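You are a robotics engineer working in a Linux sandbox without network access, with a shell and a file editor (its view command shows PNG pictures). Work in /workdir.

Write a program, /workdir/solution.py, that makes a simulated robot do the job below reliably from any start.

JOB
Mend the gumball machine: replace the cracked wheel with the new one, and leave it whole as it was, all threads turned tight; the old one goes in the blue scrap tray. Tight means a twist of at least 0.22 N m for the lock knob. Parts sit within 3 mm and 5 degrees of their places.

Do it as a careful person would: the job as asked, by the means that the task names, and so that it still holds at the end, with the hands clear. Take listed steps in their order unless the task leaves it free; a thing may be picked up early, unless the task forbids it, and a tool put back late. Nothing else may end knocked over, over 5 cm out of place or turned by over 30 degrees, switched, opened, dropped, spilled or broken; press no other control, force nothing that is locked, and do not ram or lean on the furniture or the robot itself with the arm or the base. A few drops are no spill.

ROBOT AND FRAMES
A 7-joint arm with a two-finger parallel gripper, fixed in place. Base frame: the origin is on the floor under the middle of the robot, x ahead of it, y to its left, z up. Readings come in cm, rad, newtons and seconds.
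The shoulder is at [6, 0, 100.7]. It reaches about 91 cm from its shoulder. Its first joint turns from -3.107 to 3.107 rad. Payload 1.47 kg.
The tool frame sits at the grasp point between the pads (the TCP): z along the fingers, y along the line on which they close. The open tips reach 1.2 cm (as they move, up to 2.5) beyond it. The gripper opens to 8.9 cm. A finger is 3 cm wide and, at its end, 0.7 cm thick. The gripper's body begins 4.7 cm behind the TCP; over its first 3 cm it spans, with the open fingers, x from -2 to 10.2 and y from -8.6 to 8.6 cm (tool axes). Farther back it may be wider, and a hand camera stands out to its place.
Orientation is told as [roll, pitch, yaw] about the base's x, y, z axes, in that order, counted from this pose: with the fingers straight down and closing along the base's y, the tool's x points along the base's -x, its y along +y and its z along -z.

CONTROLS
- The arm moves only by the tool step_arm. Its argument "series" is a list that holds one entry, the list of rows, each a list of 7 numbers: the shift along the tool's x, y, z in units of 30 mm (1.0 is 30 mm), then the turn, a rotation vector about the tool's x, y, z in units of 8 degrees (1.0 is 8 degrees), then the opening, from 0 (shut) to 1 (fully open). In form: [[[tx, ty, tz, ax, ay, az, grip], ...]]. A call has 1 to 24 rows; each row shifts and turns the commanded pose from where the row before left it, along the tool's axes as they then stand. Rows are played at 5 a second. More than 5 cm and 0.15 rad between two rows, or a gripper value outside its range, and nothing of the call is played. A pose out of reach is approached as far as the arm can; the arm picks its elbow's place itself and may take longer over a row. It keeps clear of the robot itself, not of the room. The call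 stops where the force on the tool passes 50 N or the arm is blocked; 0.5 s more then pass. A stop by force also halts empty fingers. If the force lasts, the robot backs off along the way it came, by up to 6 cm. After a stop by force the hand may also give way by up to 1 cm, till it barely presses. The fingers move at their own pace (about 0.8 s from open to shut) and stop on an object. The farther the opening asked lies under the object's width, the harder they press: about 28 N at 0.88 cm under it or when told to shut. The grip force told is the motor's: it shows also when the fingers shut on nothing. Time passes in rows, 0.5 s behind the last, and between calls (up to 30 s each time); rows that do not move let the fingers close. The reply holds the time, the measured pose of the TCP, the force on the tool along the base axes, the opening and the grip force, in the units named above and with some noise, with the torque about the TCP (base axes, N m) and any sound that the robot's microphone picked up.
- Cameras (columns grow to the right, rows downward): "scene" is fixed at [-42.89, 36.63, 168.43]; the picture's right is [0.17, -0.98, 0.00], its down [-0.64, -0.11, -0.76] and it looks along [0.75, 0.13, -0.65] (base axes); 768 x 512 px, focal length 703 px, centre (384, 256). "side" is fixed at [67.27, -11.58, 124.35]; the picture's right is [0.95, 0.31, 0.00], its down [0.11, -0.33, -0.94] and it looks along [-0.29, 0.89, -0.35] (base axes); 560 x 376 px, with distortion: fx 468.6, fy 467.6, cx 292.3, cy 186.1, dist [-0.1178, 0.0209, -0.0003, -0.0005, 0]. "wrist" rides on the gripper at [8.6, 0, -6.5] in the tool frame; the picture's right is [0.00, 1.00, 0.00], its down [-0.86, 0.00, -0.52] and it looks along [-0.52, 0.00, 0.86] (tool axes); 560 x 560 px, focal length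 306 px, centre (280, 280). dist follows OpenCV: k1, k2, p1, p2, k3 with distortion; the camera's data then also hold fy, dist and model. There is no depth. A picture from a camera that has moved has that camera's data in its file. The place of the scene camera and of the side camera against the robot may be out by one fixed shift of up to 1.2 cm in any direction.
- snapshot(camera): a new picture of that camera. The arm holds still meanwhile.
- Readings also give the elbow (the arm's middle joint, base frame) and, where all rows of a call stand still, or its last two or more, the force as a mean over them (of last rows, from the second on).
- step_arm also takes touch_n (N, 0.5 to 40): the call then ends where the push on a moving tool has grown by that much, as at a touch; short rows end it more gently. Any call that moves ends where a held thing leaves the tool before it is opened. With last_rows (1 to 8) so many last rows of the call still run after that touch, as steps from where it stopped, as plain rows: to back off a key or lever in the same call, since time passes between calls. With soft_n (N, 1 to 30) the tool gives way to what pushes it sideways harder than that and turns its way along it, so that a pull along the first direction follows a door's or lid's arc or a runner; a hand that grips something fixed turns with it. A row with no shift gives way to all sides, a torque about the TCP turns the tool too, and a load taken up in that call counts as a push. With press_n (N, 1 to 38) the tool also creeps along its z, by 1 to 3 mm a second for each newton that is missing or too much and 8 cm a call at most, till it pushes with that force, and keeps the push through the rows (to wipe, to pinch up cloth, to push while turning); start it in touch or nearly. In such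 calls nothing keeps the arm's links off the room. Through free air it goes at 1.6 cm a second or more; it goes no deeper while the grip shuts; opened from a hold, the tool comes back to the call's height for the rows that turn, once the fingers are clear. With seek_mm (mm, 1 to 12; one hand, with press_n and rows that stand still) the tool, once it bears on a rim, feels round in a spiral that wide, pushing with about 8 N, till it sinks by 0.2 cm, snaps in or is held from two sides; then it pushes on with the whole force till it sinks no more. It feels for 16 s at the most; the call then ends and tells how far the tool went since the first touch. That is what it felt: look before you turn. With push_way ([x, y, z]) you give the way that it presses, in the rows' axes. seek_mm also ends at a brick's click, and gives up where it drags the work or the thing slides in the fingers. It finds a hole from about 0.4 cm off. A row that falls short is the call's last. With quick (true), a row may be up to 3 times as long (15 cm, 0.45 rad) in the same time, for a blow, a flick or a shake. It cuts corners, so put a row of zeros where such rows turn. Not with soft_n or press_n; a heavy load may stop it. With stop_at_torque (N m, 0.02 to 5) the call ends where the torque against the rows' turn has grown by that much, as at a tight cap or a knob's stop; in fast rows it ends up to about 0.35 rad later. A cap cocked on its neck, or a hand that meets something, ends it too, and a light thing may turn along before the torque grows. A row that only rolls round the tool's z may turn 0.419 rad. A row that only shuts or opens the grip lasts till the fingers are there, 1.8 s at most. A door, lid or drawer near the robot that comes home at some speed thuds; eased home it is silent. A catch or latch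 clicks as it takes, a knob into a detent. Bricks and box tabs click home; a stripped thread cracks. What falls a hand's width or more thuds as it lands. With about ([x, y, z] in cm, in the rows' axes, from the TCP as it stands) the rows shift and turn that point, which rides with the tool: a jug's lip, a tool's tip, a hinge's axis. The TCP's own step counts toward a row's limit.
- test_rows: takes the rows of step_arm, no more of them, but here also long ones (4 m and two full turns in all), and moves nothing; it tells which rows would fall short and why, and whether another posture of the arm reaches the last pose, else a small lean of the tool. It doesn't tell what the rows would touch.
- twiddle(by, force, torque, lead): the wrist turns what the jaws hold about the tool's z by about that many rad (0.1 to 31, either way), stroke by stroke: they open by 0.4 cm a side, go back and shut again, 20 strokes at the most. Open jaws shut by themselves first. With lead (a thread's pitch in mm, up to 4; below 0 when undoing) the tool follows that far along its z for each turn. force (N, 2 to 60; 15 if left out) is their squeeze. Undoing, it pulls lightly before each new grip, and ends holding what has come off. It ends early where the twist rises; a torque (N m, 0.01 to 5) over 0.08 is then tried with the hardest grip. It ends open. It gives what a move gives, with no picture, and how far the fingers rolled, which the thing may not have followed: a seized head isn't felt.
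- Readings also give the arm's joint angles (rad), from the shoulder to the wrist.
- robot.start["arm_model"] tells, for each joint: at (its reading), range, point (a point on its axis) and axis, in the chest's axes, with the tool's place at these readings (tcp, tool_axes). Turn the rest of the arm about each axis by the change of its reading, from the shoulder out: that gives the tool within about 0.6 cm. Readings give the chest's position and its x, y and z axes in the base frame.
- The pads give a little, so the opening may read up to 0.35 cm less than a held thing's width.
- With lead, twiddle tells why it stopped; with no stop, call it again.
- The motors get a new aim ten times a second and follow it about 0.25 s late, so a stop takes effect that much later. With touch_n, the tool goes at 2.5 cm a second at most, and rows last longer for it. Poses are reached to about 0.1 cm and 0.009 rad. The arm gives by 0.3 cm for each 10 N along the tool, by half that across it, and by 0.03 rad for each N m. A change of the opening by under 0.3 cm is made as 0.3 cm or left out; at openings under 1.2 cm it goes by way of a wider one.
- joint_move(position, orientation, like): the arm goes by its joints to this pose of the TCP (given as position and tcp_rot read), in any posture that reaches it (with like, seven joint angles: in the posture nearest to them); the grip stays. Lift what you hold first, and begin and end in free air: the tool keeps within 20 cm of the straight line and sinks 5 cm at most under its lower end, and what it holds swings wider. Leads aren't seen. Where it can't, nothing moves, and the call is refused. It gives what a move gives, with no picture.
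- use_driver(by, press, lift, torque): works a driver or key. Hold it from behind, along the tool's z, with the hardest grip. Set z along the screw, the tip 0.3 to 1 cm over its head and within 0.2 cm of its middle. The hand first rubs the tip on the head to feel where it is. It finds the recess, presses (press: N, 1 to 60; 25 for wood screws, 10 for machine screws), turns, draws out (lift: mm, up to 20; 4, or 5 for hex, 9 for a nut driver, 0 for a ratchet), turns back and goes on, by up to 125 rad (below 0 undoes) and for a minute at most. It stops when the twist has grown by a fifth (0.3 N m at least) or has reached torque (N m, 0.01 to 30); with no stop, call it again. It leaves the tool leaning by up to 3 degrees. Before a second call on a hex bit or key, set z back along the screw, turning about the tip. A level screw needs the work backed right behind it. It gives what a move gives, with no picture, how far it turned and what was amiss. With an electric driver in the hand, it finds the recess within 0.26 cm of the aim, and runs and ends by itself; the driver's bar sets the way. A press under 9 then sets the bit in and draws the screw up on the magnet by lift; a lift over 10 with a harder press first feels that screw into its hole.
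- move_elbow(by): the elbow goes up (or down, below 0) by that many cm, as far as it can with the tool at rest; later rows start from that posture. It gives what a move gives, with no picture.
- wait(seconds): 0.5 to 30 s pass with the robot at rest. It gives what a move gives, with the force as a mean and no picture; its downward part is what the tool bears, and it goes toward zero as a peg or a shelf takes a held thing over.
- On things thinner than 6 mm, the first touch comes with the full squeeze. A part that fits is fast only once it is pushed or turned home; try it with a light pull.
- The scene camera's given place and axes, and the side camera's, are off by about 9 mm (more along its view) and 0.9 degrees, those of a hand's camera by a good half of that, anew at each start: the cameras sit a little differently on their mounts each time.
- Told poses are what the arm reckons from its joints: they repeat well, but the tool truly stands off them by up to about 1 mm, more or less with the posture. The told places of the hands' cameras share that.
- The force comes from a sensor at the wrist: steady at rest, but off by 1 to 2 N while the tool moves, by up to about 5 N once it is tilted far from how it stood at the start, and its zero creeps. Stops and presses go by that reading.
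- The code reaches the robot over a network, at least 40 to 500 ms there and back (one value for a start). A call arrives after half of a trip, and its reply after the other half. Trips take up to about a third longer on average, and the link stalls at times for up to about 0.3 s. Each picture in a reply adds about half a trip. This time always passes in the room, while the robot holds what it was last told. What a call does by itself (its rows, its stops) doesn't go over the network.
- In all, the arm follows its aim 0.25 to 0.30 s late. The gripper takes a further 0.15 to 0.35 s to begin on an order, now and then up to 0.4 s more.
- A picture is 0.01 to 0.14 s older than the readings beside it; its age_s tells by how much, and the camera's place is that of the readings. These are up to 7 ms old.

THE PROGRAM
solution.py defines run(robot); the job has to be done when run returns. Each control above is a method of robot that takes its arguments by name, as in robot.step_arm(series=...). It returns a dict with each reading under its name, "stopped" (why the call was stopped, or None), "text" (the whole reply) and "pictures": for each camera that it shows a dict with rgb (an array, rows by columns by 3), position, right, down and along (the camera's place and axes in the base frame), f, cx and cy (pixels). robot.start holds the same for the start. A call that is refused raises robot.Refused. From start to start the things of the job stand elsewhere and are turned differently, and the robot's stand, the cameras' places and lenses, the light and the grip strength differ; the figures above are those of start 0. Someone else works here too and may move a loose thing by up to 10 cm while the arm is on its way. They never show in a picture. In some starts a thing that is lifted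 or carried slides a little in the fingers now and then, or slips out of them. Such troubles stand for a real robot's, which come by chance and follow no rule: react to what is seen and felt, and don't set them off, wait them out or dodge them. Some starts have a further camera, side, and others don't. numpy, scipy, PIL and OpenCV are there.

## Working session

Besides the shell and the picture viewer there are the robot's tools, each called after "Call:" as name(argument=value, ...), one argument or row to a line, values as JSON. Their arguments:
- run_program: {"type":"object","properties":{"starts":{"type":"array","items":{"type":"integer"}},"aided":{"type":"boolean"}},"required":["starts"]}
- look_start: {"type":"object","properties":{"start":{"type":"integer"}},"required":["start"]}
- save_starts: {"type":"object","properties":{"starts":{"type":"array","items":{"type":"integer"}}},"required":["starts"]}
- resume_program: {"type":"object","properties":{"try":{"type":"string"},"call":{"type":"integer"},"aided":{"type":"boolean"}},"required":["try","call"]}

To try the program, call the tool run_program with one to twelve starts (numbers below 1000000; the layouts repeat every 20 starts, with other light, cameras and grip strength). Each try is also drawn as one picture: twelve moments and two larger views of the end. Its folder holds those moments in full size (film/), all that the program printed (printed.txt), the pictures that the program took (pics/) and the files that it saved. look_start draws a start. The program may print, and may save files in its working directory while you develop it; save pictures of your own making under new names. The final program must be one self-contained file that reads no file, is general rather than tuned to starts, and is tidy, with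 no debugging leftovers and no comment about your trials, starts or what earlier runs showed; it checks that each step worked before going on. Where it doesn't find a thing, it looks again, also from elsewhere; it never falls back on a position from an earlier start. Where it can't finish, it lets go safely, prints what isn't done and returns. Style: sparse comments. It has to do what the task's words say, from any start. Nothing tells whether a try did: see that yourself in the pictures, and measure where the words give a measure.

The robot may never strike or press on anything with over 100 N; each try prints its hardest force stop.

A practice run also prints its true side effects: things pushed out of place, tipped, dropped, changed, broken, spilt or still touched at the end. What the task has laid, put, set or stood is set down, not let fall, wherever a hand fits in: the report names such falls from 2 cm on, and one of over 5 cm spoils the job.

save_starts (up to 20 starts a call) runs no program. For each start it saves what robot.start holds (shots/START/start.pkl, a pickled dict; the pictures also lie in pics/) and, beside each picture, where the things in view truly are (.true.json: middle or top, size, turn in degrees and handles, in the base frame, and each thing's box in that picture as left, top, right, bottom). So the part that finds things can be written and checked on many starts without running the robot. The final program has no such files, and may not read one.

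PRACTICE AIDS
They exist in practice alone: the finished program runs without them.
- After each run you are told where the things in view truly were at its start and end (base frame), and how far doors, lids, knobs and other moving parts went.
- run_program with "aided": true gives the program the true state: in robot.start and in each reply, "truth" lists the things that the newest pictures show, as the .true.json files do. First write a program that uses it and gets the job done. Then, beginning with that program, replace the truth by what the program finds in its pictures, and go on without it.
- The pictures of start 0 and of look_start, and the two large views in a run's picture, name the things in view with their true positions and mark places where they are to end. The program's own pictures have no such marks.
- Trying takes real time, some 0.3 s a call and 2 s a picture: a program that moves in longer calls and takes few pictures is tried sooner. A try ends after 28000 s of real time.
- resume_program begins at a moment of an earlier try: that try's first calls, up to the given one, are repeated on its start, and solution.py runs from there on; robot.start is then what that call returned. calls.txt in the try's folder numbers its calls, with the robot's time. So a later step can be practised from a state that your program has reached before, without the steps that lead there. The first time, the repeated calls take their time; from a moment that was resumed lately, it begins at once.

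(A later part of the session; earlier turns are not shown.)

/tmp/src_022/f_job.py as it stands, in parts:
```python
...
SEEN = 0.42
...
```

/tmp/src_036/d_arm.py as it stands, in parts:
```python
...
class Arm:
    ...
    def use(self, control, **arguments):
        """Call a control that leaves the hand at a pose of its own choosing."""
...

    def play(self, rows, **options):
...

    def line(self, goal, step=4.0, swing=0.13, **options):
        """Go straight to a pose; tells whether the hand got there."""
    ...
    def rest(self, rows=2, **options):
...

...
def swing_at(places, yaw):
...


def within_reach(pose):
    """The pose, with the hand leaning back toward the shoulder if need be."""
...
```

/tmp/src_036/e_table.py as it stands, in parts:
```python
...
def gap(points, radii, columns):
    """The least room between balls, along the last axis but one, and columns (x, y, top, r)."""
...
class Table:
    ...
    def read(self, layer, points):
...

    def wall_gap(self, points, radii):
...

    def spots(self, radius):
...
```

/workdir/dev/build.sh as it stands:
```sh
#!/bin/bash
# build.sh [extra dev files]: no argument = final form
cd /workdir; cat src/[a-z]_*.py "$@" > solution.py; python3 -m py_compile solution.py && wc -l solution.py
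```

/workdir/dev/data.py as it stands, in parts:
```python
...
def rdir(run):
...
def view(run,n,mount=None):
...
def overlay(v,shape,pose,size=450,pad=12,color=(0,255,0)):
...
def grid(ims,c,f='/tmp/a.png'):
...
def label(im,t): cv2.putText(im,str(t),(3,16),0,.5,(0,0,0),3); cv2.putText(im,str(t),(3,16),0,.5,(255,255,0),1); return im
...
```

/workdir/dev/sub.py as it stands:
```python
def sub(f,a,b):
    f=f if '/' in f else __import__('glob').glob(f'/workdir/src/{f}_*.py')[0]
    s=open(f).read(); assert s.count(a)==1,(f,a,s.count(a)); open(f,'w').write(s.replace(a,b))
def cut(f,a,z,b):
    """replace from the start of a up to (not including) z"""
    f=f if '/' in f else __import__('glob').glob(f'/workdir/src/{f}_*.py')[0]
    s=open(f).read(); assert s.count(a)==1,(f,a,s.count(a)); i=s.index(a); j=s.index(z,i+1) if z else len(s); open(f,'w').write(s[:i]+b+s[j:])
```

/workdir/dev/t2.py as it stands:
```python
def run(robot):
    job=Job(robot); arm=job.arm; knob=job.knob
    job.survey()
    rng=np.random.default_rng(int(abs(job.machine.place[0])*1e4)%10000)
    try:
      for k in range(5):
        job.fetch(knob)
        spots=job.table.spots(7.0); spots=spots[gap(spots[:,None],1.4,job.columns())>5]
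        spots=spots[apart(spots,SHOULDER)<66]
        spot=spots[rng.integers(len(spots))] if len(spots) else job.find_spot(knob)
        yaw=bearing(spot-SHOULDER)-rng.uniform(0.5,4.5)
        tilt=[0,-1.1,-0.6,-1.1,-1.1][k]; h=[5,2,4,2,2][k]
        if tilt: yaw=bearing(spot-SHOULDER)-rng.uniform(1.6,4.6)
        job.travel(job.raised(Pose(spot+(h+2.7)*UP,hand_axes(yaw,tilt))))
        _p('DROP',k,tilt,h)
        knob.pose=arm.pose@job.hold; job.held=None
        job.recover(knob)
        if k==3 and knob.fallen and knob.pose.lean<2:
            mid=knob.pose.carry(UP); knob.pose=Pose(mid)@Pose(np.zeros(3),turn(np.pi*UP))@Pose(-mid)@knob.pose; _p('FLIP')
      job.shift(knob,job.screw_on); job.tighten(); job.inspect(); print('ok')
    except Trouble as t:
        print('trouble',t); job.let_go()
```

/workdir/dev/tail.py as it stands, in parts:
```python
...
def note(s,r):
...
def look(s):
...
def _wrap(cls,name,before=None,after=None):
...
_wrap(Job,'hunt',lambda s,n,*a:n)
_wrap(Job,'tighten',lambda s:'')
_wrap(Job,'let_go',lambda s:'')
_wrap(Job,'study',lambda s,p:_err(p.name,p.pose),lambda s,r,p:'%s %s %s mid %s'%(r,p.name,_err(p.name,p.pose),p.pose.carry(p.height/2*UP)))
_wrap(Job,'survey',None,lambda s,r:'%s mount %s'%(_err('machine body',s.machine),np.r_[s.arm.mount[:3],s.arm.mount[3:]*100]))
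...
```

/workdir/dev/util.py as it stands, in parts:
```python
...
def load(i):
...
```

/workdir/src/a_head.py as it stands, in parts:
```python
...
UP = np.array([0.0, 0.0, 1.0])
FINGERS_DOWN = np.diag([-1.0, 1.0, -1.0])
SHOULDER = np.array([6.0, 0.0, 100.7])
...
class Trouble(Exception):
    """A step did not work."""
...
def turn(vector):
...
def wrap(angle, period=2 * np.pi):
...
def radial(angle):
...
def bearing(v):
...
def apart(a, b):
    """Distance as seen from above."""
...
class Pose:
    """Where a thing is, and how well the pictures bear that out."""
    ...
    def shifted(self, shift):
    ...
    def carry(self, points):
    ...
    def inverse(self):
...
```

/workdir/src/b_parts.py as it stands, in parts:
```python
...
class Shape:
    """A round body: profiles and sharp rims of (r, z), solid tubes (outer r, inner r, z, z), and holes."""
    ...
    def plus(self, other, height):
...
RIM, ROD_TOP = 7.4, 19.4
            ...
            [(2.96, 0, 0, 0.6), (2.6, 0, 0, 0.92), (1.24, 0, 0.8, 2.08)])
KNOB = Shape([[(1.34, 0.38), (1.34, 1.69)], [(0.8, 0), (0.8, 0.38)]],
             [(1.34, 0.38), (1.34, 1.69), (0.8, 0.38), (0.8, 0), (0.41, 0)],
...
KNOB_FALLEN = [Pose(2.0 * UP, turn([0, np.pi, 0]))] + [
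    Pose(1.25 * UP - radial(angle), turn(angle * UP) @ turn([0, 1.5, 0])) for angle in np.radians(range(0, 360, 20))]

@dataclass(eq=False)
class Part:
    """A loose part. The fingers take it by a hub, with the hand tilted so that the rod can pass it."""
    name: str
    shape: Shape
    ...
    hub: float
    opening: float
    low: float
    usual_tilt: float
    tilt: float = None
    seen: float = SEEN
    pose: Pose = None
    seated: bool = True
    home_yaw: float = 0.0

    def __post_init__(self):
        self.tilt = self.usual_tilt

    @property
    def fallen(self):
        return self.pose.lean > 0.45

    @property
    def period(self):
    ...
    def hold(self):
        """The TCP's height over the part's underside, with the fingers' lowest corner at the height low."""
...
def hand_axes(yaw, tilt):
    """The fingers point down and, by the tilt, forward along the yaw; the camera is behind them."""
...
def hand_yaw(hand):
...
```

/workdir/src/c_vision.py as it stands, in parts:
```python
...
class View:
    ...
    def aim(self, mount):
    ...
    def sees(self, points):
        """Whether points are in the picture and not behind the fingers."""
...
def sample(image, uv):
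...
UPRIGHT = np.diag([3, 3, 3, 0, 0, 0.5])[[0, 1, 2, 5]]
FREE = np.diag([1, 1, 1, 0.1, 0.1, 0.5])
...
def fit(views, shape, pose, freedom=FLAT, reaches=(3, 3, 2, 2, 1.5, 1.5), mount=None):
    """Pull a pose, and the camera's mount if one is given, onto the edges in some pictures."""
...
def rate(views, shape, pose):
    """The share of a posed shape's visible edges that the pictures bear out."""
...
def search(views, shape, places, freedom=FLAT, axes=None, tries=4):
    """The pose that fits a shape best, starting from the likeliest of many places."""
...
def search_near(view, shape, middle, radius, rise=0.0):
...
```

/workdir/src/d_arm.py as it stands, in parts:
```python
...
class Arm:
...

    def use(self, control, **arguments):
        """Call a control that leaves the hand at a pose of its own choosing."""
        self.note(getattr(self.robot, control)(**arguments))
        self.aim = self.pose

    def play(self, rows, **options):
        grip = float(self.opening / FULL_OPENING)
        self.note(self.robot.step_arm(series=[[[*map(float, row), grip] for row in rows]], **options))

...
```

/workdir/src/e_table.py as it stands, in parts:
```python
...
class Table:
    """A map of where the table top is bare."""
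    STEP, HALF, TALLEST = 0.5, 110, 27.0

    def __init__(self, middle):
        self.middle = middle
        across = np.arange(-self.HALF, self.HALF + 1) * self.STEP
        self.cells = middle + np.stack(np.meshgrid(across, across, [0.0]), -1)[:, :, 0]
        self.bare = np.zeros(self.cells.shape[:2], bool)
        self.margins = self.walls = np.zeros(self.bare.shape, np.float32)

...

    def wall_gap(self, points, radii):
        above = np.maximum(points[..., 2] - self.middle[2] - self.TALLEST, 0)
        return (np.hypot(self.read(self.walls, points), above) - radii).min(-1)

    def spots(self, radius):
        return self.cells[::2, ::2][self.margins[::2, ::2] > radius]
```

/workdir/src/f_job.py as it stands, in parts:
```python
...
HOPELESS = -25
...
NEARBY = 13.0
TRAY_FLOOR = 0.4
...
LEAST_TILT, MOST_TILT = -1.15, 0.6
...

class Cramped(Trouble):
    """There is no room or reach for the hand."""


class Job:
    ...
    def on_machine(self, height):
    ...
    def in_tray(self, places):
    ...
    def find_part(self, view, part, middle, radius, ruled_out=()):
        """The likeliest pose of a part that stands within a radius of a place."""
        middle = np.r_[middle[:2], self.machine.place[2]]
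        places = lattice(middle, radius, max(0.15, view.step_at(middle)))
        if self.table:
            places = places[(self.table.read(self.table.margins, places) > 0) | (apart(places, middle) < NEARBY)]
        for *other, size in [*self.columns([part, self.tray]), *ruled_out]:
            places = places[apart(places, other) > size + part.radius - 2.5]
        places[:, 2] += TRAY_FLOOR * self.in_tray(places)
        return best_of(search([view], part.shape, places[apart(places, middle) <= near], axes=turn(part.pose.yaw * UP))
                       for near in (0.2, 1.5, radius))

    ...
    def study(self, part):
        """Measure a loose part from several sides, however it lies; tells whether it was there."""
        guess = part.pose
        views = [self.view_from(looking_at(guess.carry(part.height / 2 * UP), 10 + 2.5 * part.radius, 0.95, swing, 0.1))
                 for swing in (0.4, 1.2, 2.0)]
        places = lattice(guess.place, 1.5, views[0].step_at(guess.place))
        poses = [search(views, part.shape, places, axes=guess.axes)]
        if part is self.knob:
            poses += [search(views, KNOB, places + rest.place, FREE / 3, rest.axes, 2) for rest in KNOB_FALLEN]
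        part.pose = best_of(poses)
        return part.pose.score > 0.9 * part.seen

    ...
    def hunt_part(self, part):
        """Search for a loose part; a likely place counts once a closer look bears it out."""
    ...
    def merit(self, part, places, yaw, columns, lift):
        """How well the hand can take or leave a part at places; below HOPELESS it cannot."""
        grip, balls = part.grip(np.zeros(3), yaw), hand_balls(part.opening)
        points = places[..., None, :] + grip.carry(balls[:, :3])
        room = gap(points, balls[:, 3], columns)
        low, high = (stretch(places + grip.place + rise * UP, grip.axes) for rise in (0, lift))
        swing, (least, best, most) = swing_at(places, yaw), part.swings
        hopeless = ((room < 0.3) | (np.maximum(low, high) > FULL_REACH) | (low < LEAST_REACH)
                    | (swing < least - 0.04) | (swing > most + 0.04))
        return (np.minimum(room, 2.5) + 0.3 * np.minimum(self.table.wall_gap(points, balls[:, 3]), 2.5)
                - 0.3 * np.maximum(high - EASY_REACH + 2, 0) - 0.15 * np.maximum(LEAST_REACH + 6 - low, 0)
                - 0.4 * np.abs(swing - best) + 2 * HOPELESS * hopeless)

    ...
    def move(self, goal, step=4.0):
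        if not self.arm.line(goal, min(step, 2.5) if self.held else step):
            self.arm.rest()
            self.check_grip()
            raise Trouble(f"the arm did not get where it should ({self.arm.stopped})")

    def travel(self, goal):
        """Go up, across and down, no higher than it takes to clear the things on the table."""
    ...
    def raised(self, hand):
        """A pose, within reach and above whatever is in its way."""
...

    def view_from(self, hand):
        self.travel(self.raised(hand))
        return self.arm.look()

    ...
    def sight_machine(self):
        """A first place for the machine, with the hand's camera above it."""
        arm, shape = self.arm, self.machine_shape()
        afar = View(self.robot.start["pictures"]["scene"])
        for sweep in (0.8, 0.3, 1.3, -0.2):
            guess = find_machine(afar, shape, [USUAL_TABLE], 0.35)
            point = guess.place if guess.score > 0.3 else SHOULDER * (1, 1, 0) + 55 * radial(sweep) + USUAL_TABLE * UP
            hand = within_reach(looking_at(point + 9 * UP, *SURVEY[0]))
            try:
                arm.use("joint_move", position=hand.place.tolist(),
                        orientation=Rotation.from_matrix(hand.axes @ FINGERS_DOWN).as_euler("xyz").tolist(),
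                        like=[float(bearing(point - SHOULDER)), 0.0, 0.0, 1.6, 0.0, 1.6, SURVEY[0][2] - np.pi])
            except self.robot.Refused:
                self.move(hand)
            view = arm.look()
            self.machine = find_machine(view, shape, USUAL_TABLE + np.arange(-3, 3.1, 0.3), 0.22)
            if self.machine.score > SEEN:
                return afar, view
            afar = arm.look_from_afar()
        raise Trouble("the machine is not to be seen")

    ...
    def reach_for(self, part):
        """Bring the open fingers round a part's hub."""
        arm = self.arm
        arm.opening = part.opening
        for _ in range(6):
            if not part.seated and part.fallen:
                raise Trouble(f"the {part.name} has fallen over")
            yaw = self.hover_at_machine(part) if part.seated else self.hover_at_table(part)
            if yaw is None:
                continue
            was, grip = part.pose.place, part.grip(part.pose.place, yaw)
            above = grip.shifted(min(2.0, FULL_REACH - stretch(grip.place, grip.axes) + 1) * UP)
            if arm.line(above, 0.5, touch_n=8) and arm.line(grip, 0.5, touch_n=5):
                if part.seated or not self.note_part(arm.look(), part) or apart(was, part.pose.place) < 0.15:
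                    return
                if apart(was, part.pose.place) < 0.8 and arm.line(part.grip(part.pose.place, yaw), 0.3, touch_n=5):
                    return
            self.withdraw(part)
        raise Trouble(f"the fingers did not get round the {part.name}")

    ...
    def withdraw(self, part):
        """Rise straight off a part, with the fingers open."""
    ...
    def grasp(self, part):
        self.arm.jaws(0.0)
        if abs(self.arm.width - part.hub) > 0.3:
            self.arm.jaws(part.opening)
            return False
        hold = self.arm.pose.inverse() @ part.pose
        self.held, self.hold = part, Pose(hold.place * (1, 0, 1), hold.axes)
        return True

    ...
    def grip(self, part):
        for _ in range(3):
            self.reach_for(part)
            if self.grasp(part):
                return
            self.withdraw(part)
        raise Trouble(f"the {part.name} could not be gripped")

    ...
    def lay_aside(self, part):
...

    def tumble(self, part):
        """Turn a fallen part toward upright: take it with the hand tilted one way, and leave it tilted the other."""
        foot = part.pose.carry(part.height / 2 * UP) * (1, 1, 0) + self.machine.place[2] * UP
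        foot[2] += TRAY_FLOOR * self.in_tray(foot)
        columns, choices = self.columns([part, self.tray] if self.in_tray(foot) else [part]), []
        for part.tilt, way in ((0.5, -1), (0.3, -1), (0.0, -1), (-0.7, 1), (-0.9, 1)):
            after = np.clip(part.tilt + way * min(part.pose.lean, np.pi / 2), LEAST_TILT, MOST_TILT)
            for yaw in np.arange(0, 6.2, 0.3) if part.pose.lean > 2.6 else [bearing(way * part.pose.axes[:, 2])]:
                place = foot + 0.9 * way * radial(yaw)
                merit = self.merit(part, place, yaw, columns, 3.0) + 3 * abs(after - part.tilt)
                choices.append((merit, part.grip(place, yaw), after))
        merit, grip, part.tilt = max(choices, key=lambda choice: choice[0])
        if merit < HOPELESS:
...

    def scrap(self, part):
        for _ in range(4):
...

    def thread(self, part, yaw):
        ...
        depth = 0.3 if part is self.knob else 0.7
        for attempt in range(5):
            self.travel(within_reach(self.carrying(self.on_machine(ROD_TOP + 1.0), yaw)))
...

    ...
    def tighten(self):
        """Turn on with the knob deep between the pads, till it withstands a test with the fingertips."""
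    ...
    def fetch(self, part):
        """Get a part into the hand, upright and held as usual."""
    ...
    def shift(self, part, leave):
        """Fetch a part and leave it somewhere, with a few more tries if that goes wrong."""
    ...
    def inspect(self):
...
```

```bash
cd /workdir && cat > /tmp/e.py <<'E'
import sys; sys.path.insert(0,'dev')
from sub import *
cut('b','KNOB = Shape(','\n\n@dataclass(eq=False)\nclass Part','''BOSS = Shape([[(0.8, 0), (0.8, 0.38)]], [(0.8, 0.38), (0.8, 0), (0.41, 0)], [(0.8, 0, 0, 0.4)])
KNOB = BOSS.plus(Shape([[(1.34, 0), (1.34, 1.31)]], [(1.34, 0), (1.34, 1.31)], [(1.34, 0, 0, 1.31)]), 0.38)
# The knob on its head and on its side, with its middle over the origin.
ON_HEAD = Pose(2.0 * UP, turn([0, np.pi, 0]))
ON_SIDE = [Pose(1.25 * UP - radial(a), turn(a * UP) @ turn([0, 1.5, 0])) for a in np.radians(range(0, 360, 20))]
''')
sub('b','''    home_yaw: float = 0.0
''','''    home_yaw: float = 0.0
    blocked_yaws: tuple = ()
''')
sub('f','''            poses += [search(views, KNOB, places + rest.place, FREE / 3, rest.axes, 2) for rest in KNOB_FALLEN]
''','''            flipped = fit(views, KNOB, poses[0] @ ON_HEAD, UPRIGHT)
            if rate(views, BOSS, flipped) > SEEN:
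                poses = [flipped]
            poses += [search(views, KNOB, places + rest.place, FREE / 3, rest.axes, 2) for rest in ON_SIDE]
''')
cut('e','    def wall_gap(','    def spots(','''    def leeway(self, points, radii):
        """How well balls keep off what is not known to be bare: low things anywhere, tall ones beyond the machine."""
        total = 0.0
        for layer, height in ((self.margins, self.LOW), (self.walls, self.TALL)):
            above = np.maximum(points[..., 2] - self.middle[2] - height, 0)
            total += np.minimum((np.hypot(self.read(layer, points), above) - radii).min(-1), 2.5)
        return total

''')
sub('e','STEP, HALF, TALLEST = 0.5, 110, 27.0','STEP, HALF, LOW, TALL = 0.5, 110, 5.0, 27.0')
sub('f','0.3 * np.minimum(self.table.wall_gap(points, balls[:, 3]), 2.5)','0.3 * self.table.leeway(points, balls[:, 3])')
sub('f','''                - 0.4 * np.abs(swing - best) + 2 * HOPELESS * hopeless)''','''                - 3 * sum(abs(wrap(yaw - blocked, np.pi)) < 0.5 for blocked in part.blocked_yaws)
                - 0.4 * np.abs(swing - best) + 2 * HOPELESS * hopeless)''')
sub('f','''            self.withdraw(part)
        raise Trouble(f"the fingers did not get round''','''            else:
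                part.blocked_yaws += (yaw,)
            self.withdraw(part)
        raise Trouble(f"the fingers did not get round''')
sub('f','''        self.held, self.hold = part, Pose(hold.place * (1, 0, 1), hold.axes)
''','''        self.held, self.hold, part.blocked_yaws = part, Pose(hold.place * (1, 0, 1), hold.axes), ()
''')
cut('f','    def tumble(','    def scrap(','''    def plan_tumble(self, part):
        """A grip across a fallen part, and the tilt to leave it with: toward upright, if there is room for that."""
        foot = part.pose.carry(part.height / 2 * UP) * (1, 1, 0) + self.machine.place[2] * UP
        foot[2] += TRAY_FLOOR * self.in_tray(foot)
        columns = self.columns([part, self.tray] if self.in_tray(foot) else [part])
        headings = np.arange(0, np.pi, 0.3) if part.pose.lean > 2.9 else [bearing(part.pose.axes[:, 2])]
        wanted, choices = min(part.pose.lean, MOST_TILT - LEAST_TILT), []
        for part.tilt, heading, way in product((0.55, 0.3, 0.0, -0.4, -0.7, -0.95), headings, (1, -1)):
            yaw, place = bearing(way * radial(heading)), foot + 0.9 * radial(heading)
            after = np.clip(part.tilt + way * wanted, LEAST_TILT, MOST_TILT)
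            if abs(after - part.tilt) < wanted - 0.45:
                after = part.tilt
            merit = self.merit(part, place, yaw, columns, 3.0) + 3 * abs(after - part.tilt)
            choices.append((merit, part.grip(place, yaw), after))
        merit, grip, after = max(choices, key=lambda choice: choice[0])
        if merit < HOPELESS:
            raise Cramped(f"there is no room for the hand at the fallen {part.name}")
        return grip, after

    def tumble(self, part):
        grip, part.tilt = self.plan_tumble(part)
        self.arm.opening = part.opening
        self.travel(self.raised(grip.shifted(4.5 * UP)))
        if self.arm.line(grip, 0.5, touch_n=5) and self.grasp(part):
            self.hold = part.grip(np.zeros(3), 0.0).inverse()
            self.move(self.arm.aim.shifted(3 * UP), 1.0)
            self.lay_aside(part)
        else:
            part.blocked_yaws += (hand_yaw(grip),)
            self.withdraw(part)
        self.hunt_part(part)

''')
sub('f','''class Cramped(Trouble):''','''class Stuck(Trouble):
    """The arm has fallen short of a pose."""


class Cramped(Trouble):''')
sub('f','raise Trouble(f"the arm did not get where it should ({self.arm.stopped})")','raise Stuck(f"the arm did not get where it should ({self.arm.stopped or \'out of reach\'})")')
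sub('f','''        self.travel(self.raised(hand))
        return self.arm.look()''','''        if abs(self.arm.joints[2]) > 1.1 and not self.held:
            self.straighten_arm()
        with suppress(Stuck):
            self.travel(self.raised(hand))
        return self.arm.look()''')
sub('f','''    def view_from(self, hand):''','''    def straighten_arm(self):
        """Rise well clear, and bring the elbow back over the arm."""
        with suppress(Stuck, self.robot.Refused):
            high = self.arm.aim.place * (1, 1, 0) + self.on_machine(ROD_TOP + 13)[2] * UP
            self.travel(within_reach(Pose(high, hand_axes(bearing(high - SHOULDER) - 1.2, 0.0))))
            self.arm.by_joints(self.arm.aim)

    def view_from(self, hand):''')
cut('f','''                arm.use("joint_move"''','            except self.robot.Refused','                arm.by_joints(hand)\n')
cut('d','    def use(self','    def play(','''    def by_joints(self, goal):
        """Go to a pose through free air, and end with the elbow up."""
        like = [bearing(goal.place - SHOULDER), 0, 0, 1.6, 0, 1.6, swing_at(goal.place, hand_yaw(goal)) - np.pi]
        angles = Rotation.from_matrix(goal.axes @ FINGERS_DOWN).as_euler("xyz")
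        self.note(self.robot.joint_move(position=goal.place.tolist(), orientation=angles.tolist(),
                                        like=[float(angle) for angle in like]))
        self.aim = self.pose

''')
sub('f','''        if self.table:
            places = places[(self.table.read(self.table.margins, places) > 0) | (apart(places, middle) < NEARBY)]
''','''        if self.table:
            mapped = (self.table.read(self.table.margins, places) > 0) & (apart(places, SHOULDER) < 82)
            places = places[mapped | (apart(places, middle) < NEARBY)]
''')
sub('dev/tail.py',"_wrap(Job,'tighten',lambda s:'')\n","_wrap(Job,'tighten',lambda s:'')\n_wrap(Job,'straighten_arm',lambda s:s.arm.joints,lambda s,r:s.arm.joints)\n")
s=open('dev/t2.py').read()
s=s.replace("        job.fetch(knob)\n","        job.shift(knob,lambda p:None)\n").replace("range(5)","range(3)").replace("tilt=[0,-1.1,-0.6,-1.1,-1.1][k]; h=[5,2,4,2,2][k]","tilt=[-1.1,-0.7,-1.1][k]; h=[2,3,1.5][k]").replace("k==3","k==2 and rng.random()<.4").replace("job.tighten(); job.inspect(); ","").replace("job.shift(knob,job.screw_on)","job.shift(knob,job.start_thread)")
open('dev/t2.py','w').write(s)
E
python3 /tmp/e.py; grep -n "arm.use\|\.use(" src/*.py; grep -n "0.6$\|0.6 *$" src/f_job.py | head; sed -n '/def find_spot/,/def room_at/p' src/f_job.py | grep -n margins; dev/build.sh dev/tail.py dev/t2.py
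```

```text
13:LEAST_TILT, MOST_TILT = -1.15, 0.6
219:            worth = (np.minimum(gap(spots[:, None], part.radius, columns), 3) * 0.6
220:                     + np.minimum(self.table.read(self.table.margins, spots) - part.radius, 4) * 0.6
17:                     + np.minimum(self.table.read(self.table.margins, spots) - part.radius, 4) * 0.6
1642 solution.py
```

```bash
cd /workdir && cat > /tmp/e.py <<'E'
import sys; sys.path.insert(0,'dev')
from sub import *
sub('f','''            worth = (np.minimum(gap(spots[:, None], part.radius, columns), 3) * 0.6
                     + np.minimum(self.table.read(self.table.margins, spots) - part.radius, 4) * 0.6
''','''            margins = self.table.read(self.table.margins, spots)
            worth = (0.6 * np.minimum(gap(spots[:, None], part.radius, columns), 3)
                     + 0.6 * np.minimum(margins - part.radius, 4) + 0.8 * np.minimum(margins, 5.5)
''')
E
python3 /tmp/e.py; dev/build.sh dev/tail.py dev/t2.py
```

```text
1643 solution.py
```

Call:
run_program(
  starts=[3,8,11,12,15,17,5,13],
  aided=true,
)

```text
start 3: the program ran to its end; ended at 378 s after 249 calls; force stops 0; side effects: none; picture: runs/039_start3/film.png
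truly, at the start (base frame, cm): new wheel middle [26.0, 42.6, 75.0], turned 10.0 degrees; baffle plate middle [42.4, 36.1, 81.5], turned -45.0 degrees; clear globe middle [42.4, 36.1, 85.9], turned -45.0 degrees; globe lid middle [42.4, 36.1, 91.3], turned -45.0 degrees; lock knob middle [42.4, 36.1, 93.4], turned -45.0 degrees; cracked wheel middle [42.4, 36.1, 79.6], turned -45.0 degrees; blue scrap tray top [29.3, 59.3, 74.4], turned -39.0 degrees; machine body middle [42.0, 35.7, 83.7], turned -45.0 degrees; blue scrap tray middle [29.3, 59.3, 75.1], turned -39.0 degrees
truly, at the end (base frame, cm): new wheel middle [26.0, 42.6, 75.0], turned 10.0 degrees; baffle plate middle [42.3, 36.1, 81.5], turned -44.0 degrees; clear globe middle [42.3, 36.1, 85.9], turned -44.0 degrees; globe lid middle [42.3, 36.1, 91.3], turned -44.0 degrees; lock knob middle [32.9, 68.3, 75.3], turned -83.0 degrees; cracked wheel middle [42.3, 36.1, 79.6], turned -44.0 degrees; blue scrap tray top [29.3, 59.3, 74.4], turned -39.0 degrees; machine body middle [41.9, 35.7, 83.7], turned -44.0 degrees; blue scrap tray middle [29.3, 59.3, 75.1], turned -39.0 degrees; gumball machine leaflet middle [59.2, 69.9, 87.3], turned -39.0 degrees
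truly, parts that move: drawer lock key turns from 0 (shut) to 90 (open) degrees: 0 at the start, 0 to 0 on the way, 0 at the end
trouble the lock knob is not to be seen

start 8: the program ran to its end; ended at 545 s after 333 calls; force stops 0; side effects: gm knob on the floor; picture: runs/039_start8/film.png
truly, at the start (base frame, cm): new wheel middle [46.4, 42.3, 75.0], turned -47.0 degrees; baffle plate middle [49.5, 29.0, 81.5], turned -45.0 degrees; clear globe middle [49.5, 29.0, 85.9], turned -45.0 degrees; globe lid middle [49.5, 29.0, 91.3], turned -45.0 degrees; lock knob middle [49.5, 29.0, 93.4], turned -45.0 degrees; cracked wheel middle [49.5, 29.0, 79.6], turned -45.0 degrees; blue scrap tray top [33.1, 53.0, 74.4], turned -22.0 degrees; drawer lock key middle [44.9, -20.4, 82.8], turned to 0.0 degrees (shut 0.0, open 90.0)
truly, at the end (base frame, cm): new wheel middle [46.4, 42.3, 75.0], turned -47.0 degrees; baffle plate middle [49.5, 29.0, 81.5], turned -45.0 degrees; clear globe middle [49.5, 29.0, 85.9], turned -45.0 degrees; globe lid middle [49.5, 29.0, 91.3], turned -45.0 degrees; lock knob middle [29.7, 40.7, 1.3], turned 159.0 degrees; cracked wheel middle [49.5, 29.0, 79.6], turned -45.0 degrees; blue scrap tray top [33.1, 53.0, 74.4], turned -22.0 degrees; blue scrap tray middle [33.1, 53.0, 75.1], turned -22.0 degrees; folded orange t-shirt middle [23.7, 76.7, 77.1], turned -44.0 degrees; folded orange t-shirt middle [22.9, 76.3, 75.0], turned -46.0 degrees; machine body middle [49.1, 28.6, 83.7], turned -45.0 degrees
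truly, parts that move: drawer lock key turns from 0 (shut) to 90 (open) degrees: 0 at the start, 0 to 0 on the way, 0 at the end
trouble the lock knob is not to be seen

start 11: the program ran to its end; ended at 401 s after 275 calls; force stops 0; side effects: gm knob on the floor; picture: runs/039_start11/film.png
truly, at the start (base frame, cm): new wheel middle [18.7, 43.1, 75.0], turned -180.0 degrees; baffle plate middle [38.9, 32.5, 81.5], turned -45.0 degrees; clear globe middle [38.9, 32.5, 85.9], turned -45.0 degrees; globe lid middle [38.9, 32.5, 91.3], turned -45.0 degrees; lock knob middle [38.9, 32.5, 93.4], turned -45.0 degrees; cracked wheel middle [38.9, 32.5, 79.6], turned -45.0 degrees; blue scrap tray top [26.7, 54.4, 74.4], turned -48.0 degrees; minus key middle [55.7, -22.0, 92.7], slid to -0.0 (shut 0.0, open 0.3); void key middle [54.5, -23.2, 92.7], slid to -0.0 (shut 0.0, open 0.3); escape key middle [57.0, -23.3, 93.1], slid to -0.0 (shut 0.0, open 0.3); refund key middle [55.8, -24.5, 93.1], slid to -0.0 (shut 0.0, open 0.3)
truly, at the end (base frame, cm): new wheel middle [18.7, 43.1, 75.0], turned -180.0 degrees; baffle plate middle [38.9, 32.5, 81.5], turned -45.0 degrees; clear globe middle [38.9, 32.5, 85.9], turned -45.0 degrees; globe lid middle [38.9, 32.5, 91.3], turned -45.0 degrees; lock knob middle [81.9, 7.6, 1.0], turned 156.0 degrees; cracked wheel middle [38.9, 32.5, 79.6], turned -45.0 degrees; blue scrap tray top [26.7, 54.4, 74.4], turned -48.0 degrees; blue scrap tray middle [26.7, 54.4, 75.1], turned -48.0 degrees; machine body middle [38.5, 32.1, 83.7], turned -45.0 degrees; gumball machine leaflet middle [53.2, 63.5, 87.3], turned -36.0 degrees; folded orange t-shirt middle [13.2, 80.2, 77.1], turned -44.0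 degrees; folded orange t-shirt middle [12.3, 79.8, 75.0], turned -46.0 degrees; peg middle [-4.2, 70.7, 74.6], turned 50.0 degrees
truly, parts that move: minus key slides from 0 (shut) to 3 (open) mm: -0 at the start, -0 to -0 on the way, -0 at the end; void key slides from 0 (shut) to 3 (open) mm: -0 at the start, -0 to -0 on the way, -0 at the end; escape key slides from 0 (shut) to 3 (open) mm: -0 at the start, -0 to -0 on the way, -0 at the end; refund key slides from 0 (shut) to 3 (open) mm: -0 at the start, -0 to -0 on the way, -0 at the end; drawer lock key turns from 0 (shut) to 90 (open) degrees: 0 at the start, 0 to 0 on the way, 0 at the end
trouble the lock knob is not to be seen

start 12: the program ran to its end; ended at 505 s after 333 calls; force stops 0; side effects: gm knob is still touched; picture: runs/039_start12/film.png
truly, at the start (base frame, cm): new wheel middle [28.9, 60.1, 75.0], turned -49.0 degrees; baffle plate middle [38.9, 46.7, 81.5], turned -45.0 degrees; clear globe middle [38.9, 46.7, 85.9], turned -45.0 degrees; globe lid middle [38.9, 46.7, 91.3], turned -45.0 degrees; lock knob middle [38.9, 46.7, 93.4], turned -45.0 degrees; cracked wheel middle [38.9, 46.7, 79.6], turned -45.0 degrees; blue scrap tray top [19.5, 72.6, 74.4], turned -61.0 degrees; machine body middle [38.5, 46.3, 83.7], turned -45.0 degrees
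truly, at the end (base frame, cm): new wheel middle [28.9, 60.1, 75.0], turned -49.0 degrees; baffle plate middle [38.9, 46.7, 81.6], turned -45.0 degrees; clear globe middle [38.9, 46.7, 85.9], turned -45.0 degrees; globe lid middle [38.9, 46.7, 91.4], turned -45.0 degrees; lock knob middle [38.9, 46.7, 94.0], turned -128.0 degrees; cracked wheel middle [38.9, 46.7, 79.6], turned -45.0 degrees; blue scrap tray top [19.6, 72.7, 74.4], turned -60.0 degrees; machine body middle [38.5, 46.3, 83.7], turned -45.0 degrees; blue scrap tray middle [19.6, 72.7, 75.1], turned -60.0 degrees; gumball machine leaflet middle [59.0, 80.2, 87.3], turned -39.0 degrees
ok

start 15: the program ran to its end; ended at 386 s after 264 calls; force stops 0; side effects: none; picture: runs/039_start15/film.png
truly, at the start (base frame, cm): new wheel middle [32.2, 58.3, 75.0], turned -32.0 degrees; baffle plate middle [35.3, 43.1, 81.5], turned -45.0 degrees; clear globe middle [35.3, 43.1, 85.9], turned -45.0 degrees; globe lid middle [35.3, 43.1, 91.3], turned -45.0 degrees; lock knob middle [35.3, 43.1, 93.4], turned -45.0 degrees; cracked wheel middle [35.3, 43.1, 79.6], turned -45.0 degrees; blue scrap tray top [10.0, 62.4, 74.4], turned -36.0 degrees; drawer lock key middle [30.8, -6.3, 82.8], turned to 0.0 degrees (shut 0.0, open 90.0); minus key middle [52.2, -11.4, 92.7], slid to -0.0 (shut 0.0, open 0.3); void key middle [51.0, -12.6, 92.7], slid to -0.0 (shut 0.0, open 0.3); number 0 key middle [48.3, -15.2, 92.7], slid to -0.0 (shut 0.0, open 0.3); double zero key middle [46.5, -17.1, 92.7], slid to -0.0 (shut 0.0, open 0.3); escape key middle [53.5, -12.7, 93.1], slid to -0.0 (shut 0.0, open 0.3); coin middle [39.6, -8.8, 82.1], turned 81.0 degrees; coin middle [34.0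, -10.6, 82.1], turned -58.0 degrees; refund key middle [52.3, -13.9, 93.1], slid to -0.0 (shut 0.0, open 0.3)
truly, at the end (base frame, cm): new wheel middle [32.2, 58.3, 75.0], turned -32.0 degrees; baffle plate middle [35.3, 43.1, 81.5], turned -45.0 degrees; clear globe middle [35.3, 43.1, 85.9], turned -45.0 degrees; globe lid middle [35.3, 43.1, 91.3], turned -45.0 degrees; lock knob middle [14.5, 81.7, 75.0], turned -99.0 degrees; cracked wheel middle [35.3, 43.1, 79.6], turned -45.0 degrees; blue scrap tray top [10.0, 62.4, 74.4], turned -36.0 degrees; machine body middle [35.0, 42.7, 83.7], turned -45.0 degrees; gumball machine leaflet middle [51.4, 73.5, 87.3], turned -42.0 degrees; blue scrap tray middle [10.0, 62.4, 75.1], turned -36.0 degrees
truly, parts that move: drawer lock key turns from 0 (shut) to 90 (open) degrees: 0 at the start, 0 to 0 on the way, 0 at the end; minus key slides from 0 (shut) to 3 (open) mm: -0 at the start, -0 to -0 on the way, -0 at the end; void key slides from 0 (shut) to 3 (open) mm: -0 at the start, -0 to -0 on the way, -0 at the end; number 0 key slides from 0 (shut) to 3 (open) mm: -0 at the start, -0 to -0 on the way, -0 at the end; double zero key slides from 0 (shut) to 3 (open) mm: -0 at the start, -0 to -0 on the way, -0 at the end; escape key slides from 0 (shut) to 3 (open) mm: -0 at the start, -0 to -0 on the way, -0 at the end; refund key slides from 0 (shut) to 3 (open) mm: -0 at the start, -0 to -0 on the way, -0 at the end
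trouble the lock knob is not to be seen

start 17: the program ran to its end; ended at 364 s after 227 calls; force stops 0; side effects: gm knob is still touched; picture: runs/039_start17/film.png
truly, at the start (base frame, cm): new wheel middle [32.1, 48.9, 75.0], turned 43.0 degrees; baffle plate middle [38.9, 39.6, 81.5], turned -45.0 degrees; clear globe middle [38.9, 39.6, 85.9], turned -45.0 degrees; globe lid middle [38.9, 39.6, 91.3], turned -45.0 degrees; lock knob middle [38.9, 39.6, 93.4], turned -45.0 degrees; cracked wheel middle [38.9, 39.6, 79.6], turned -45.0 degrees; blue scrap tray top [13.2, 58.2, 74.4], turned -49.0 degrees; blue scrap tray middle [13.2, 58.2, 75.1], turned -49.0 degrees
truly, at the end (base frame, cm): new wheel middle [32.1, 48.9, 75.0], turned 43.0 degrees; baffle plate middle [38.9, 39.6, 81.5], turned -45.0 degrees; clear globe middle [38.9, 39.6, 85.9], turned -45.0 degrees; globe lid middle [38.9, 39.6, 91.3], turned -45.0 degrees; lock knob middle [38.9, 39.6, 94.0], turned 81.0 degrees; cracked wheel middle [38.9, 39.6, 79.6], turned -45.0 degrees; blue scrap tray top [13.2, 58.2, 74.4], turned -49.0 degrees; machine body middle [38.5, 39.2, 83.7], turned -45.0 degrees; gumball machine leaflet middle [55.1, 72.0, 87.3], turned -23.0 degrees; blue scrap tray middle [13.2, 58.2, 75.1], turned -49.0 degrees
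ok

start 5: the program ran to its end; ended at 582 s after 357 calls; force stops 0; side effects: none; picture: runs/039_start5/film.png
truly, at the start (base frame, cm): new wheel middle [36.2, 36.0, 75.0], turned -44.0 degrees; baffle plate middle [49.5, 29.0, 81.5], turned -45.0 degrees; clear globe middle [49.5, 29.0, 85.9], turned -45.0 degrees; globe lid middle [49.5, 29.0, 91.3], turned -45.0 degrees; lock knob middle [49.5, 29.0, 93.4], turned -45.0 degrees; cracked wheel middle [49.5, 29.0, 79.6], turned -45.0 degrees; blue scrap tray top [33.4, 52.8, 74.4], turned -20.0 degrees; blue scrap tray middle [33.4, 52.8, 75.1], turned -20.0 degrees
truly, at the end (base frame, cm): new wheel middle [36.2, 36.0, 75.0], turned -44.0 degrees; baffle plate middle [49.4, 28.9, 81.5], turned -44.0 degrees; clear globe middle [49.4, 28.9, 85.9], turned -44.0 degrees; globe lid middle [49.4, 28.9, 91.3], turned -44.0 degrees; lock knob middle [31.6, 40.6, 75.3], turned 66.0 degrees; cracked wheel middle [49.4, 28.9, 79.6], turned -44.0 degrees; blue scrap tray top [33.4, 52.8, 74.4], turned -20.0 degrees; blue scrap tray middle [33.4, 52.8, 75.1], turned -20.0 degrees; machine body middle [49.1, 28.5, 83.7], turned -44.0 degrees; gumball machine leaflet middle [63.3, 58.7, 87.3], turned -61.0 degrees; folded orange t-shirt middle [23.8, 76.6, 77.1], turned -44.0 degrees
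truly, parts that move: drawer lock key turns from 0 (shut) to 90 (open) degrees: 0 at the start, 0 to 0 on the way, 0 at the end
Once more, as there is no room for the hand at the fallen lock knob.
Once more, as there is no room for the hand at the fallen lock knob.
trouble there is no room for the hand at the fallen lock knob

start 13: the program ran to its end; ended at 312 s after 193 calls; force stops 0; side effects: none; picture: runs/039_start13/film.png
truly, at the start (base frame, cm): new wheel middle [29.3, 55.0, 75.0], turned -147.0 degrees; baffle plate middle [38.9, 46.7, 81.5], turned -45.0 degrees; clear globe middle [38.9, 46.7, 85.9], turned -45.0 degrees; globe lid middle [38.9, 46.7, 91.3], turned -45.0 degrees; lock knob middle [38.9, 46.7, 93.4], turned -45.0 degrees; cracked wheel middle [38.9, 46.7, 79.6], turned -45.0 degrees; blue scrap tray top [15.6, 66.1, 74.4], turned -44.0 degrees; machine body middle [38.5, 46.3, 83.7], turned -45.0 degrees
truly, at the end (base frame, cm): new wheel middle [29.3, 55.1, 75.0], turned -147.0 degrees; baffle plate middle [38.9, 46.7, 81.5], turned -45.0 degrees; clear globe middle [38.9, 46.7, 85.9], turned -45.0 degrees; globe lid middle [38.9, 46.7, 91.3], turned -45.0 degrees; lock knob middle [24.8, 52.2, 75.3], turned -62.0 degrees; cracked wheel middle [38.9, 46.7, 79.6], turned -45.0 degrees; blue scrap tray top [15.6, 66.1, 74.4], turned -44.0 degrees; machine body middle [38.5, 46.3, 83.7], turned -45.0 degrees; blue scrap tray middle [15.6, 66.1, 75.1], turned -44.0 degrees; gumball machine leaflet middle [53.6, 76.9, 87.3], turned -48.0 degrees
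Once more, as there is no room for the hand at the fallen lock knob.
Once more, as there is no room for the hand at the fallen lock knob.
trouble there is no room for the hand at the fallen lock knob
```

```bash
cd /workdir && for s in 3 8 11 12 15 5 13; do echo == $s; grep -E "DROP|study -> True|tumble|FLIP|release|recover|let_go|straighten_arm ->|left the tool" runs/039_start$s/log.txt | sed -E 's/lock knob//; s/ERR \[[^]]*\]//; s/ +/ /g; s/stopped in.*left the tool.*/LEFT/' | cut -c1-125 | head -22; done
```

```text
== 3
 166 DROP 0 -1.1 2
 166 recover 
 332 straighten_arm -> [0.691, 0.333, 0.028, 1.335, -0.009, 1.477, -1.936]
 367 let_go 
== 8
 171 DROP 0 -1.1 2
 171 recover 
 230 study -> True [34.46 33.64 75.17] sc 0.56 yaw 114 lean 85.0 (true yaw 35.0 tilt 85) mid [34.06 34.55 75.26]
 230 tumble 
 250 release [21.57 54.01 73.92] sc 0.00 yaw 169 lean 0.3 (true yaw -35.0 tilt 19) F [ 0.2 -0.2 1. ]
 277 study -> True [21.07 54.14 73.98] sc 0.64 yaw 169 lean 0.0 (true yaw -34.0 tilt 0) mid [21.07 54.14 74.98]
 296 DROP 1 -0.7 3
 296 recover 
 429 straighten_arm -> [0.977, -0.354, -0.115, 2.115, -0.042, 1.377, -1.902]
 534 let_go 
== 11
 150 DROP 0 -1.1 2
 150 recover 
 342 straighten_arm -> [0.712, 0.045, -0.099, 1.709, 0.0, 1.389, -1.943]
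 390 let_go 
== 12
 156 DROP 0 -1.1 2
 156 recover 
 165 straighten_arm -> [1.426, 0.476, 0.058, 1.171, -0.033, 1.347, -1.925]
 179 study -> True [13.37 66.6 73.78] sc 0.73 yaw 155 lean 0.0 (true yaw -54.0 tilt 0) mid [13.37 66.6 74.78]
 202 DROP 1 -0.7 3
 202 recover 
 224 study -> True [ 9.68 63.52 75.84] sc 0.68 yaw 153 lean 180.0 (true yaw 33.0 tilt 180) mid [ 9.68 63.52 74.84]
 224 tumble 
 243 release [12.9 63.7 73.86] sc 0.00 yaw -136 lean 0.1 (true yaw -38.0 tilt 82) F [ 0.7 -0.3 0.8]
 294 study -> True [12.58 64.2 74.98] sc 0.58 yaw 44 lean 85.2 (true yaw -44.0 tilt 85) mid [13.29 64.9 75.07]
 338 study -> True [12.57 64.2 75.01] sc 0.57 yaw 44 lean 84.8 (true yaw -44.0 tilt 85) mid [13.29 64.89 75.11]
 338 tumble 
 356 release [12.86 63.63 73.81] sc 0.00 yaw -141 lean 0.1 (true yaw -48.0 tilt 85) F [0.4 0.1 0.5]
 379 study -> True [11.42 62.31 74.99] sc 0.57 yaw 40 lean 85.4 (true yaw -48.0 tilt 85) mid [12.18 62.95 75.07]
 379 tumble 
 397 release [12.87 63.7 73.77] sc 0.00 yaw -136 lean 0.0 (true yaw -25.0 tilt 19) F [0.7 0.3 0.5]
 423 study -> True [12.5 63.32 73.78] sc 0.72 yaw -136 lean 0.0 (true yaw -24.0 tilt 0) mid [12.5 63.32 74.78]
 442 DROP 2 -1.1 1.5
 442 recover 
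 459 study -> True [15.29 59.57 73.78] sc 0.69 yaw 159 lean 0.0 (true yaw 64.0 tilt 0) mid [15.29 59.57 74.78]
== 15
 150 DROP 0 -1.1 2
 150 recover 
 352 straighten_arm -> [0.803, 0.202, 0.038, 1.517, -0.01, 1.424, -1.932]
 376 let_go 
== 5
 177 DROP 0 -1.1 2
 177 recover 
 231 study -> True [21.65 55.17 75.93] sc 0.69 yaw -13 lean 180.0 (true yaw -43.0 tilt 180) mid [21.65 55.17 74.93]
 231 tumble 
 253 release [30.48 41.08 74.28] sc 0.00 yaw 169 lean 0.2 (true yaw 86.0 tilt 94) F [-0.2 -0.4 0.2]
 324 straighten_arm -> [0.408, 0.227, 0.01, 1.482, -0.003, 1.436, -1.941]
 420 straighten_arm -> [0.826, -0.099, -0.031, 1.873, -0.003, 1.367, -1.943]
 455 study -> True [31.84 40.83 75.19] sc 0.39 yaw 163 lean 86.5 (true yaw 68.0 tilt 85) mid [30.89 41.12 75.25]
 455 tumble 
 476 release [30.48 41.09 73.94] sc 0.00 yaw 169 lean 0.0 (true yaw -34.0 tilt 167) F [-0.5 -0.3 1.3]
 500 straighten_arm -> [1.346, 0.042, -0.337, 1.717, 0.014, 1.386, -1.953]
 506 study -> True [30.78 41.04 75.92] sc 0.63 yaw -11 lean 180.0 (true yaw -34.0 tilt 180) mid [30.78 41.04 74.92]
 506 tumble 
 528 release [30.48 41.11 73.98] sc 0.00 yaw 169 lean 0.2 (true yaw 43.0 tilt 83) F [-0.6 -0.5 1.1]
 551 straighten_arm -> [1.094, -0.278, 0.019, 2.053, 0.003, 1.367, -1.948]
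 571 study -> True [30.58 40.85 75.12] sc 0.46 yaw -14 lean 85.7 (true yaw 66.0 tilt 85) mid [31.54 40.6 75.19]
 571 tumble 
 571 let_go 
 582 tumble 
 582 let_go 
 582 tumble 
 582 let_go 
== 13
 151 DROP 0 -1.1 2
 151 recover 
 183 study -> True [46.55 67.04 75.93] sc 0.71 yaw 39 lean 180.0 (true yaw 119.0 tilt 180) mid [46.55 67.04 74.93]
 183 tumble 
 205 release [23.9 51.6 73.92] sc 0.00 yaw -149 lean 0.1 (true yaw 115.0 tilt 179) F [-0.6 -0.6 0.3]
 228 study -> True [23.28 51.13 75.93] sc 0.76 yaw 31 lean 180.0 (true yaw 115.0 tilt 180) mid [23.28 51.13 74.93]
 228 tumble 
 246 release [23.9 51.59 73.81] sc 0.00 yaw -149 lean 0.3 (true yaw -62.0 tilt 85) F [-1.3 -0.2 -0.2]
 264 straighten_arm -> [1.384, -0.051, -0.045, 1.82, -0.003, 1.375, -1.939]
 274 study -> True [24.03 51.62 75.12] sc 0.56 yaw 28 lean 85.2 (true yaw -62.0 tilt 85) mid [24.9 52.09 75.2 ]
 301 study -> True [24.02 51.55 75.19] sc 0.36 yaw 25 lean 85.7 (true yaw -62.0 tilt 85) mid [24.93 51.97 75.27]
 301 tumble 
 301 let_go 
 312 tumble 
 312 let_go 
 312 tumble 
 312 let_go 
```

```bash
cd /workdir && cat > /tmp/v.py <<'E'
import sys,re; sys.path.insert(0,'dev')
from data import *
ims=[]
for run,p in (('39_3',(32.9,68.3)),('39_15',(14.5,81.7)),('39_5',(31.6,40.6))):
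    d=rdir(run); f=False; out=[]
    mid,bare,mar,walls,cols=pickle.load(open(d+'/table.pkl','rb'))
    P=np.array([*p,mid[2]]); print(run,'margin',sample(mar,(P-mid)[None,:2]/0.5+110))
    for l in open(d+'/log.txt'):
        t=int(l.split()[0])
        if run=='39_5' and not 253<t<455: continue
        if 'DROP' in l or run=='39_5': f=True
        if not f: continue
        m=re.search(r'look s(\d+) \[([^\]]*)\]',l)
        if m and float(m[2].split()[2])>98:
            v,_=view(run,int(m[1]))
            if v.sees(P[None]+UP)[0]:
                a=search_near(v,KNOB,P,1.0); out.append('s%s %.2f'%(m[1],a.score))
                if len(ims)<24: ims.append(label(overlay(v,KNOB,a,170,pad=20),run+' '+m[1]))
        m=re.search(r'study (-> \w+ lock knob )?\[([^\]]*)\] sc (\S+)',l)
        if m: out.append(('=' if m[1] else '(%.0f,%.0f)'%tuple(map(float,m[2].split()[:2])))+m[3])
    print(' '.join(out))
grid(ims,8)
E
python3 /tmp/v.py
```

```text
39_3 margin [6.89]
s8 0.27 (31,53)0.33 =0.28 (28,41)0.33 =0.18 s15 0.35 (45,27)0.33 =0.14 (46,42)0.28 =0.23 (25,41)0.35 =0.23 s26 0.37 (35,59)0.29 =0.22 (51,40)0.40 =0.16 (51,47)0.27 =0.13 (49,38)0.29 =0.23 s40 0.32 (49,37)0.37 =0.19 (28,44)0.42 =0.19
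39_15 margin [0.]
s8 0.38 (11,56)0.40 =0.29 (43,42)0.43 =0.21 s15 0.66 (9,47)0.37 =0.21 (30,60)0.35 =0.22 s22 0.41 (14,45)0.47 =0.23 (12,46)0.41 =0.20 (11,44)0.37 =0.25 (42,48)0.42 =0.24 (31,56)0.28 =0.24 (41,46)0.39 =0.29 (30,58)0.32 =0.24 (41,41)0.35 =0.29 (13,55)0.37 =0.24 (34,57)0.46 =0.22
39_5 margin [7.86]
s20 0.37 (22,35)0.44 =0.22 (31,41)0.35 =0.33 s27 0.34 (27,32)0.35 =0.17 (55,23)0.40 =0.21 s34 0.30 (36,47)0.37 =0.26 (34,37)0.37 =0.24 s41 0.39 (27,51)0.35 =0.26 (59,26)0.37 =0.17 (37,33)0.31 =0.27 (62,35)0.30 =0.13 s55 0.34 (32,42)0.31
```

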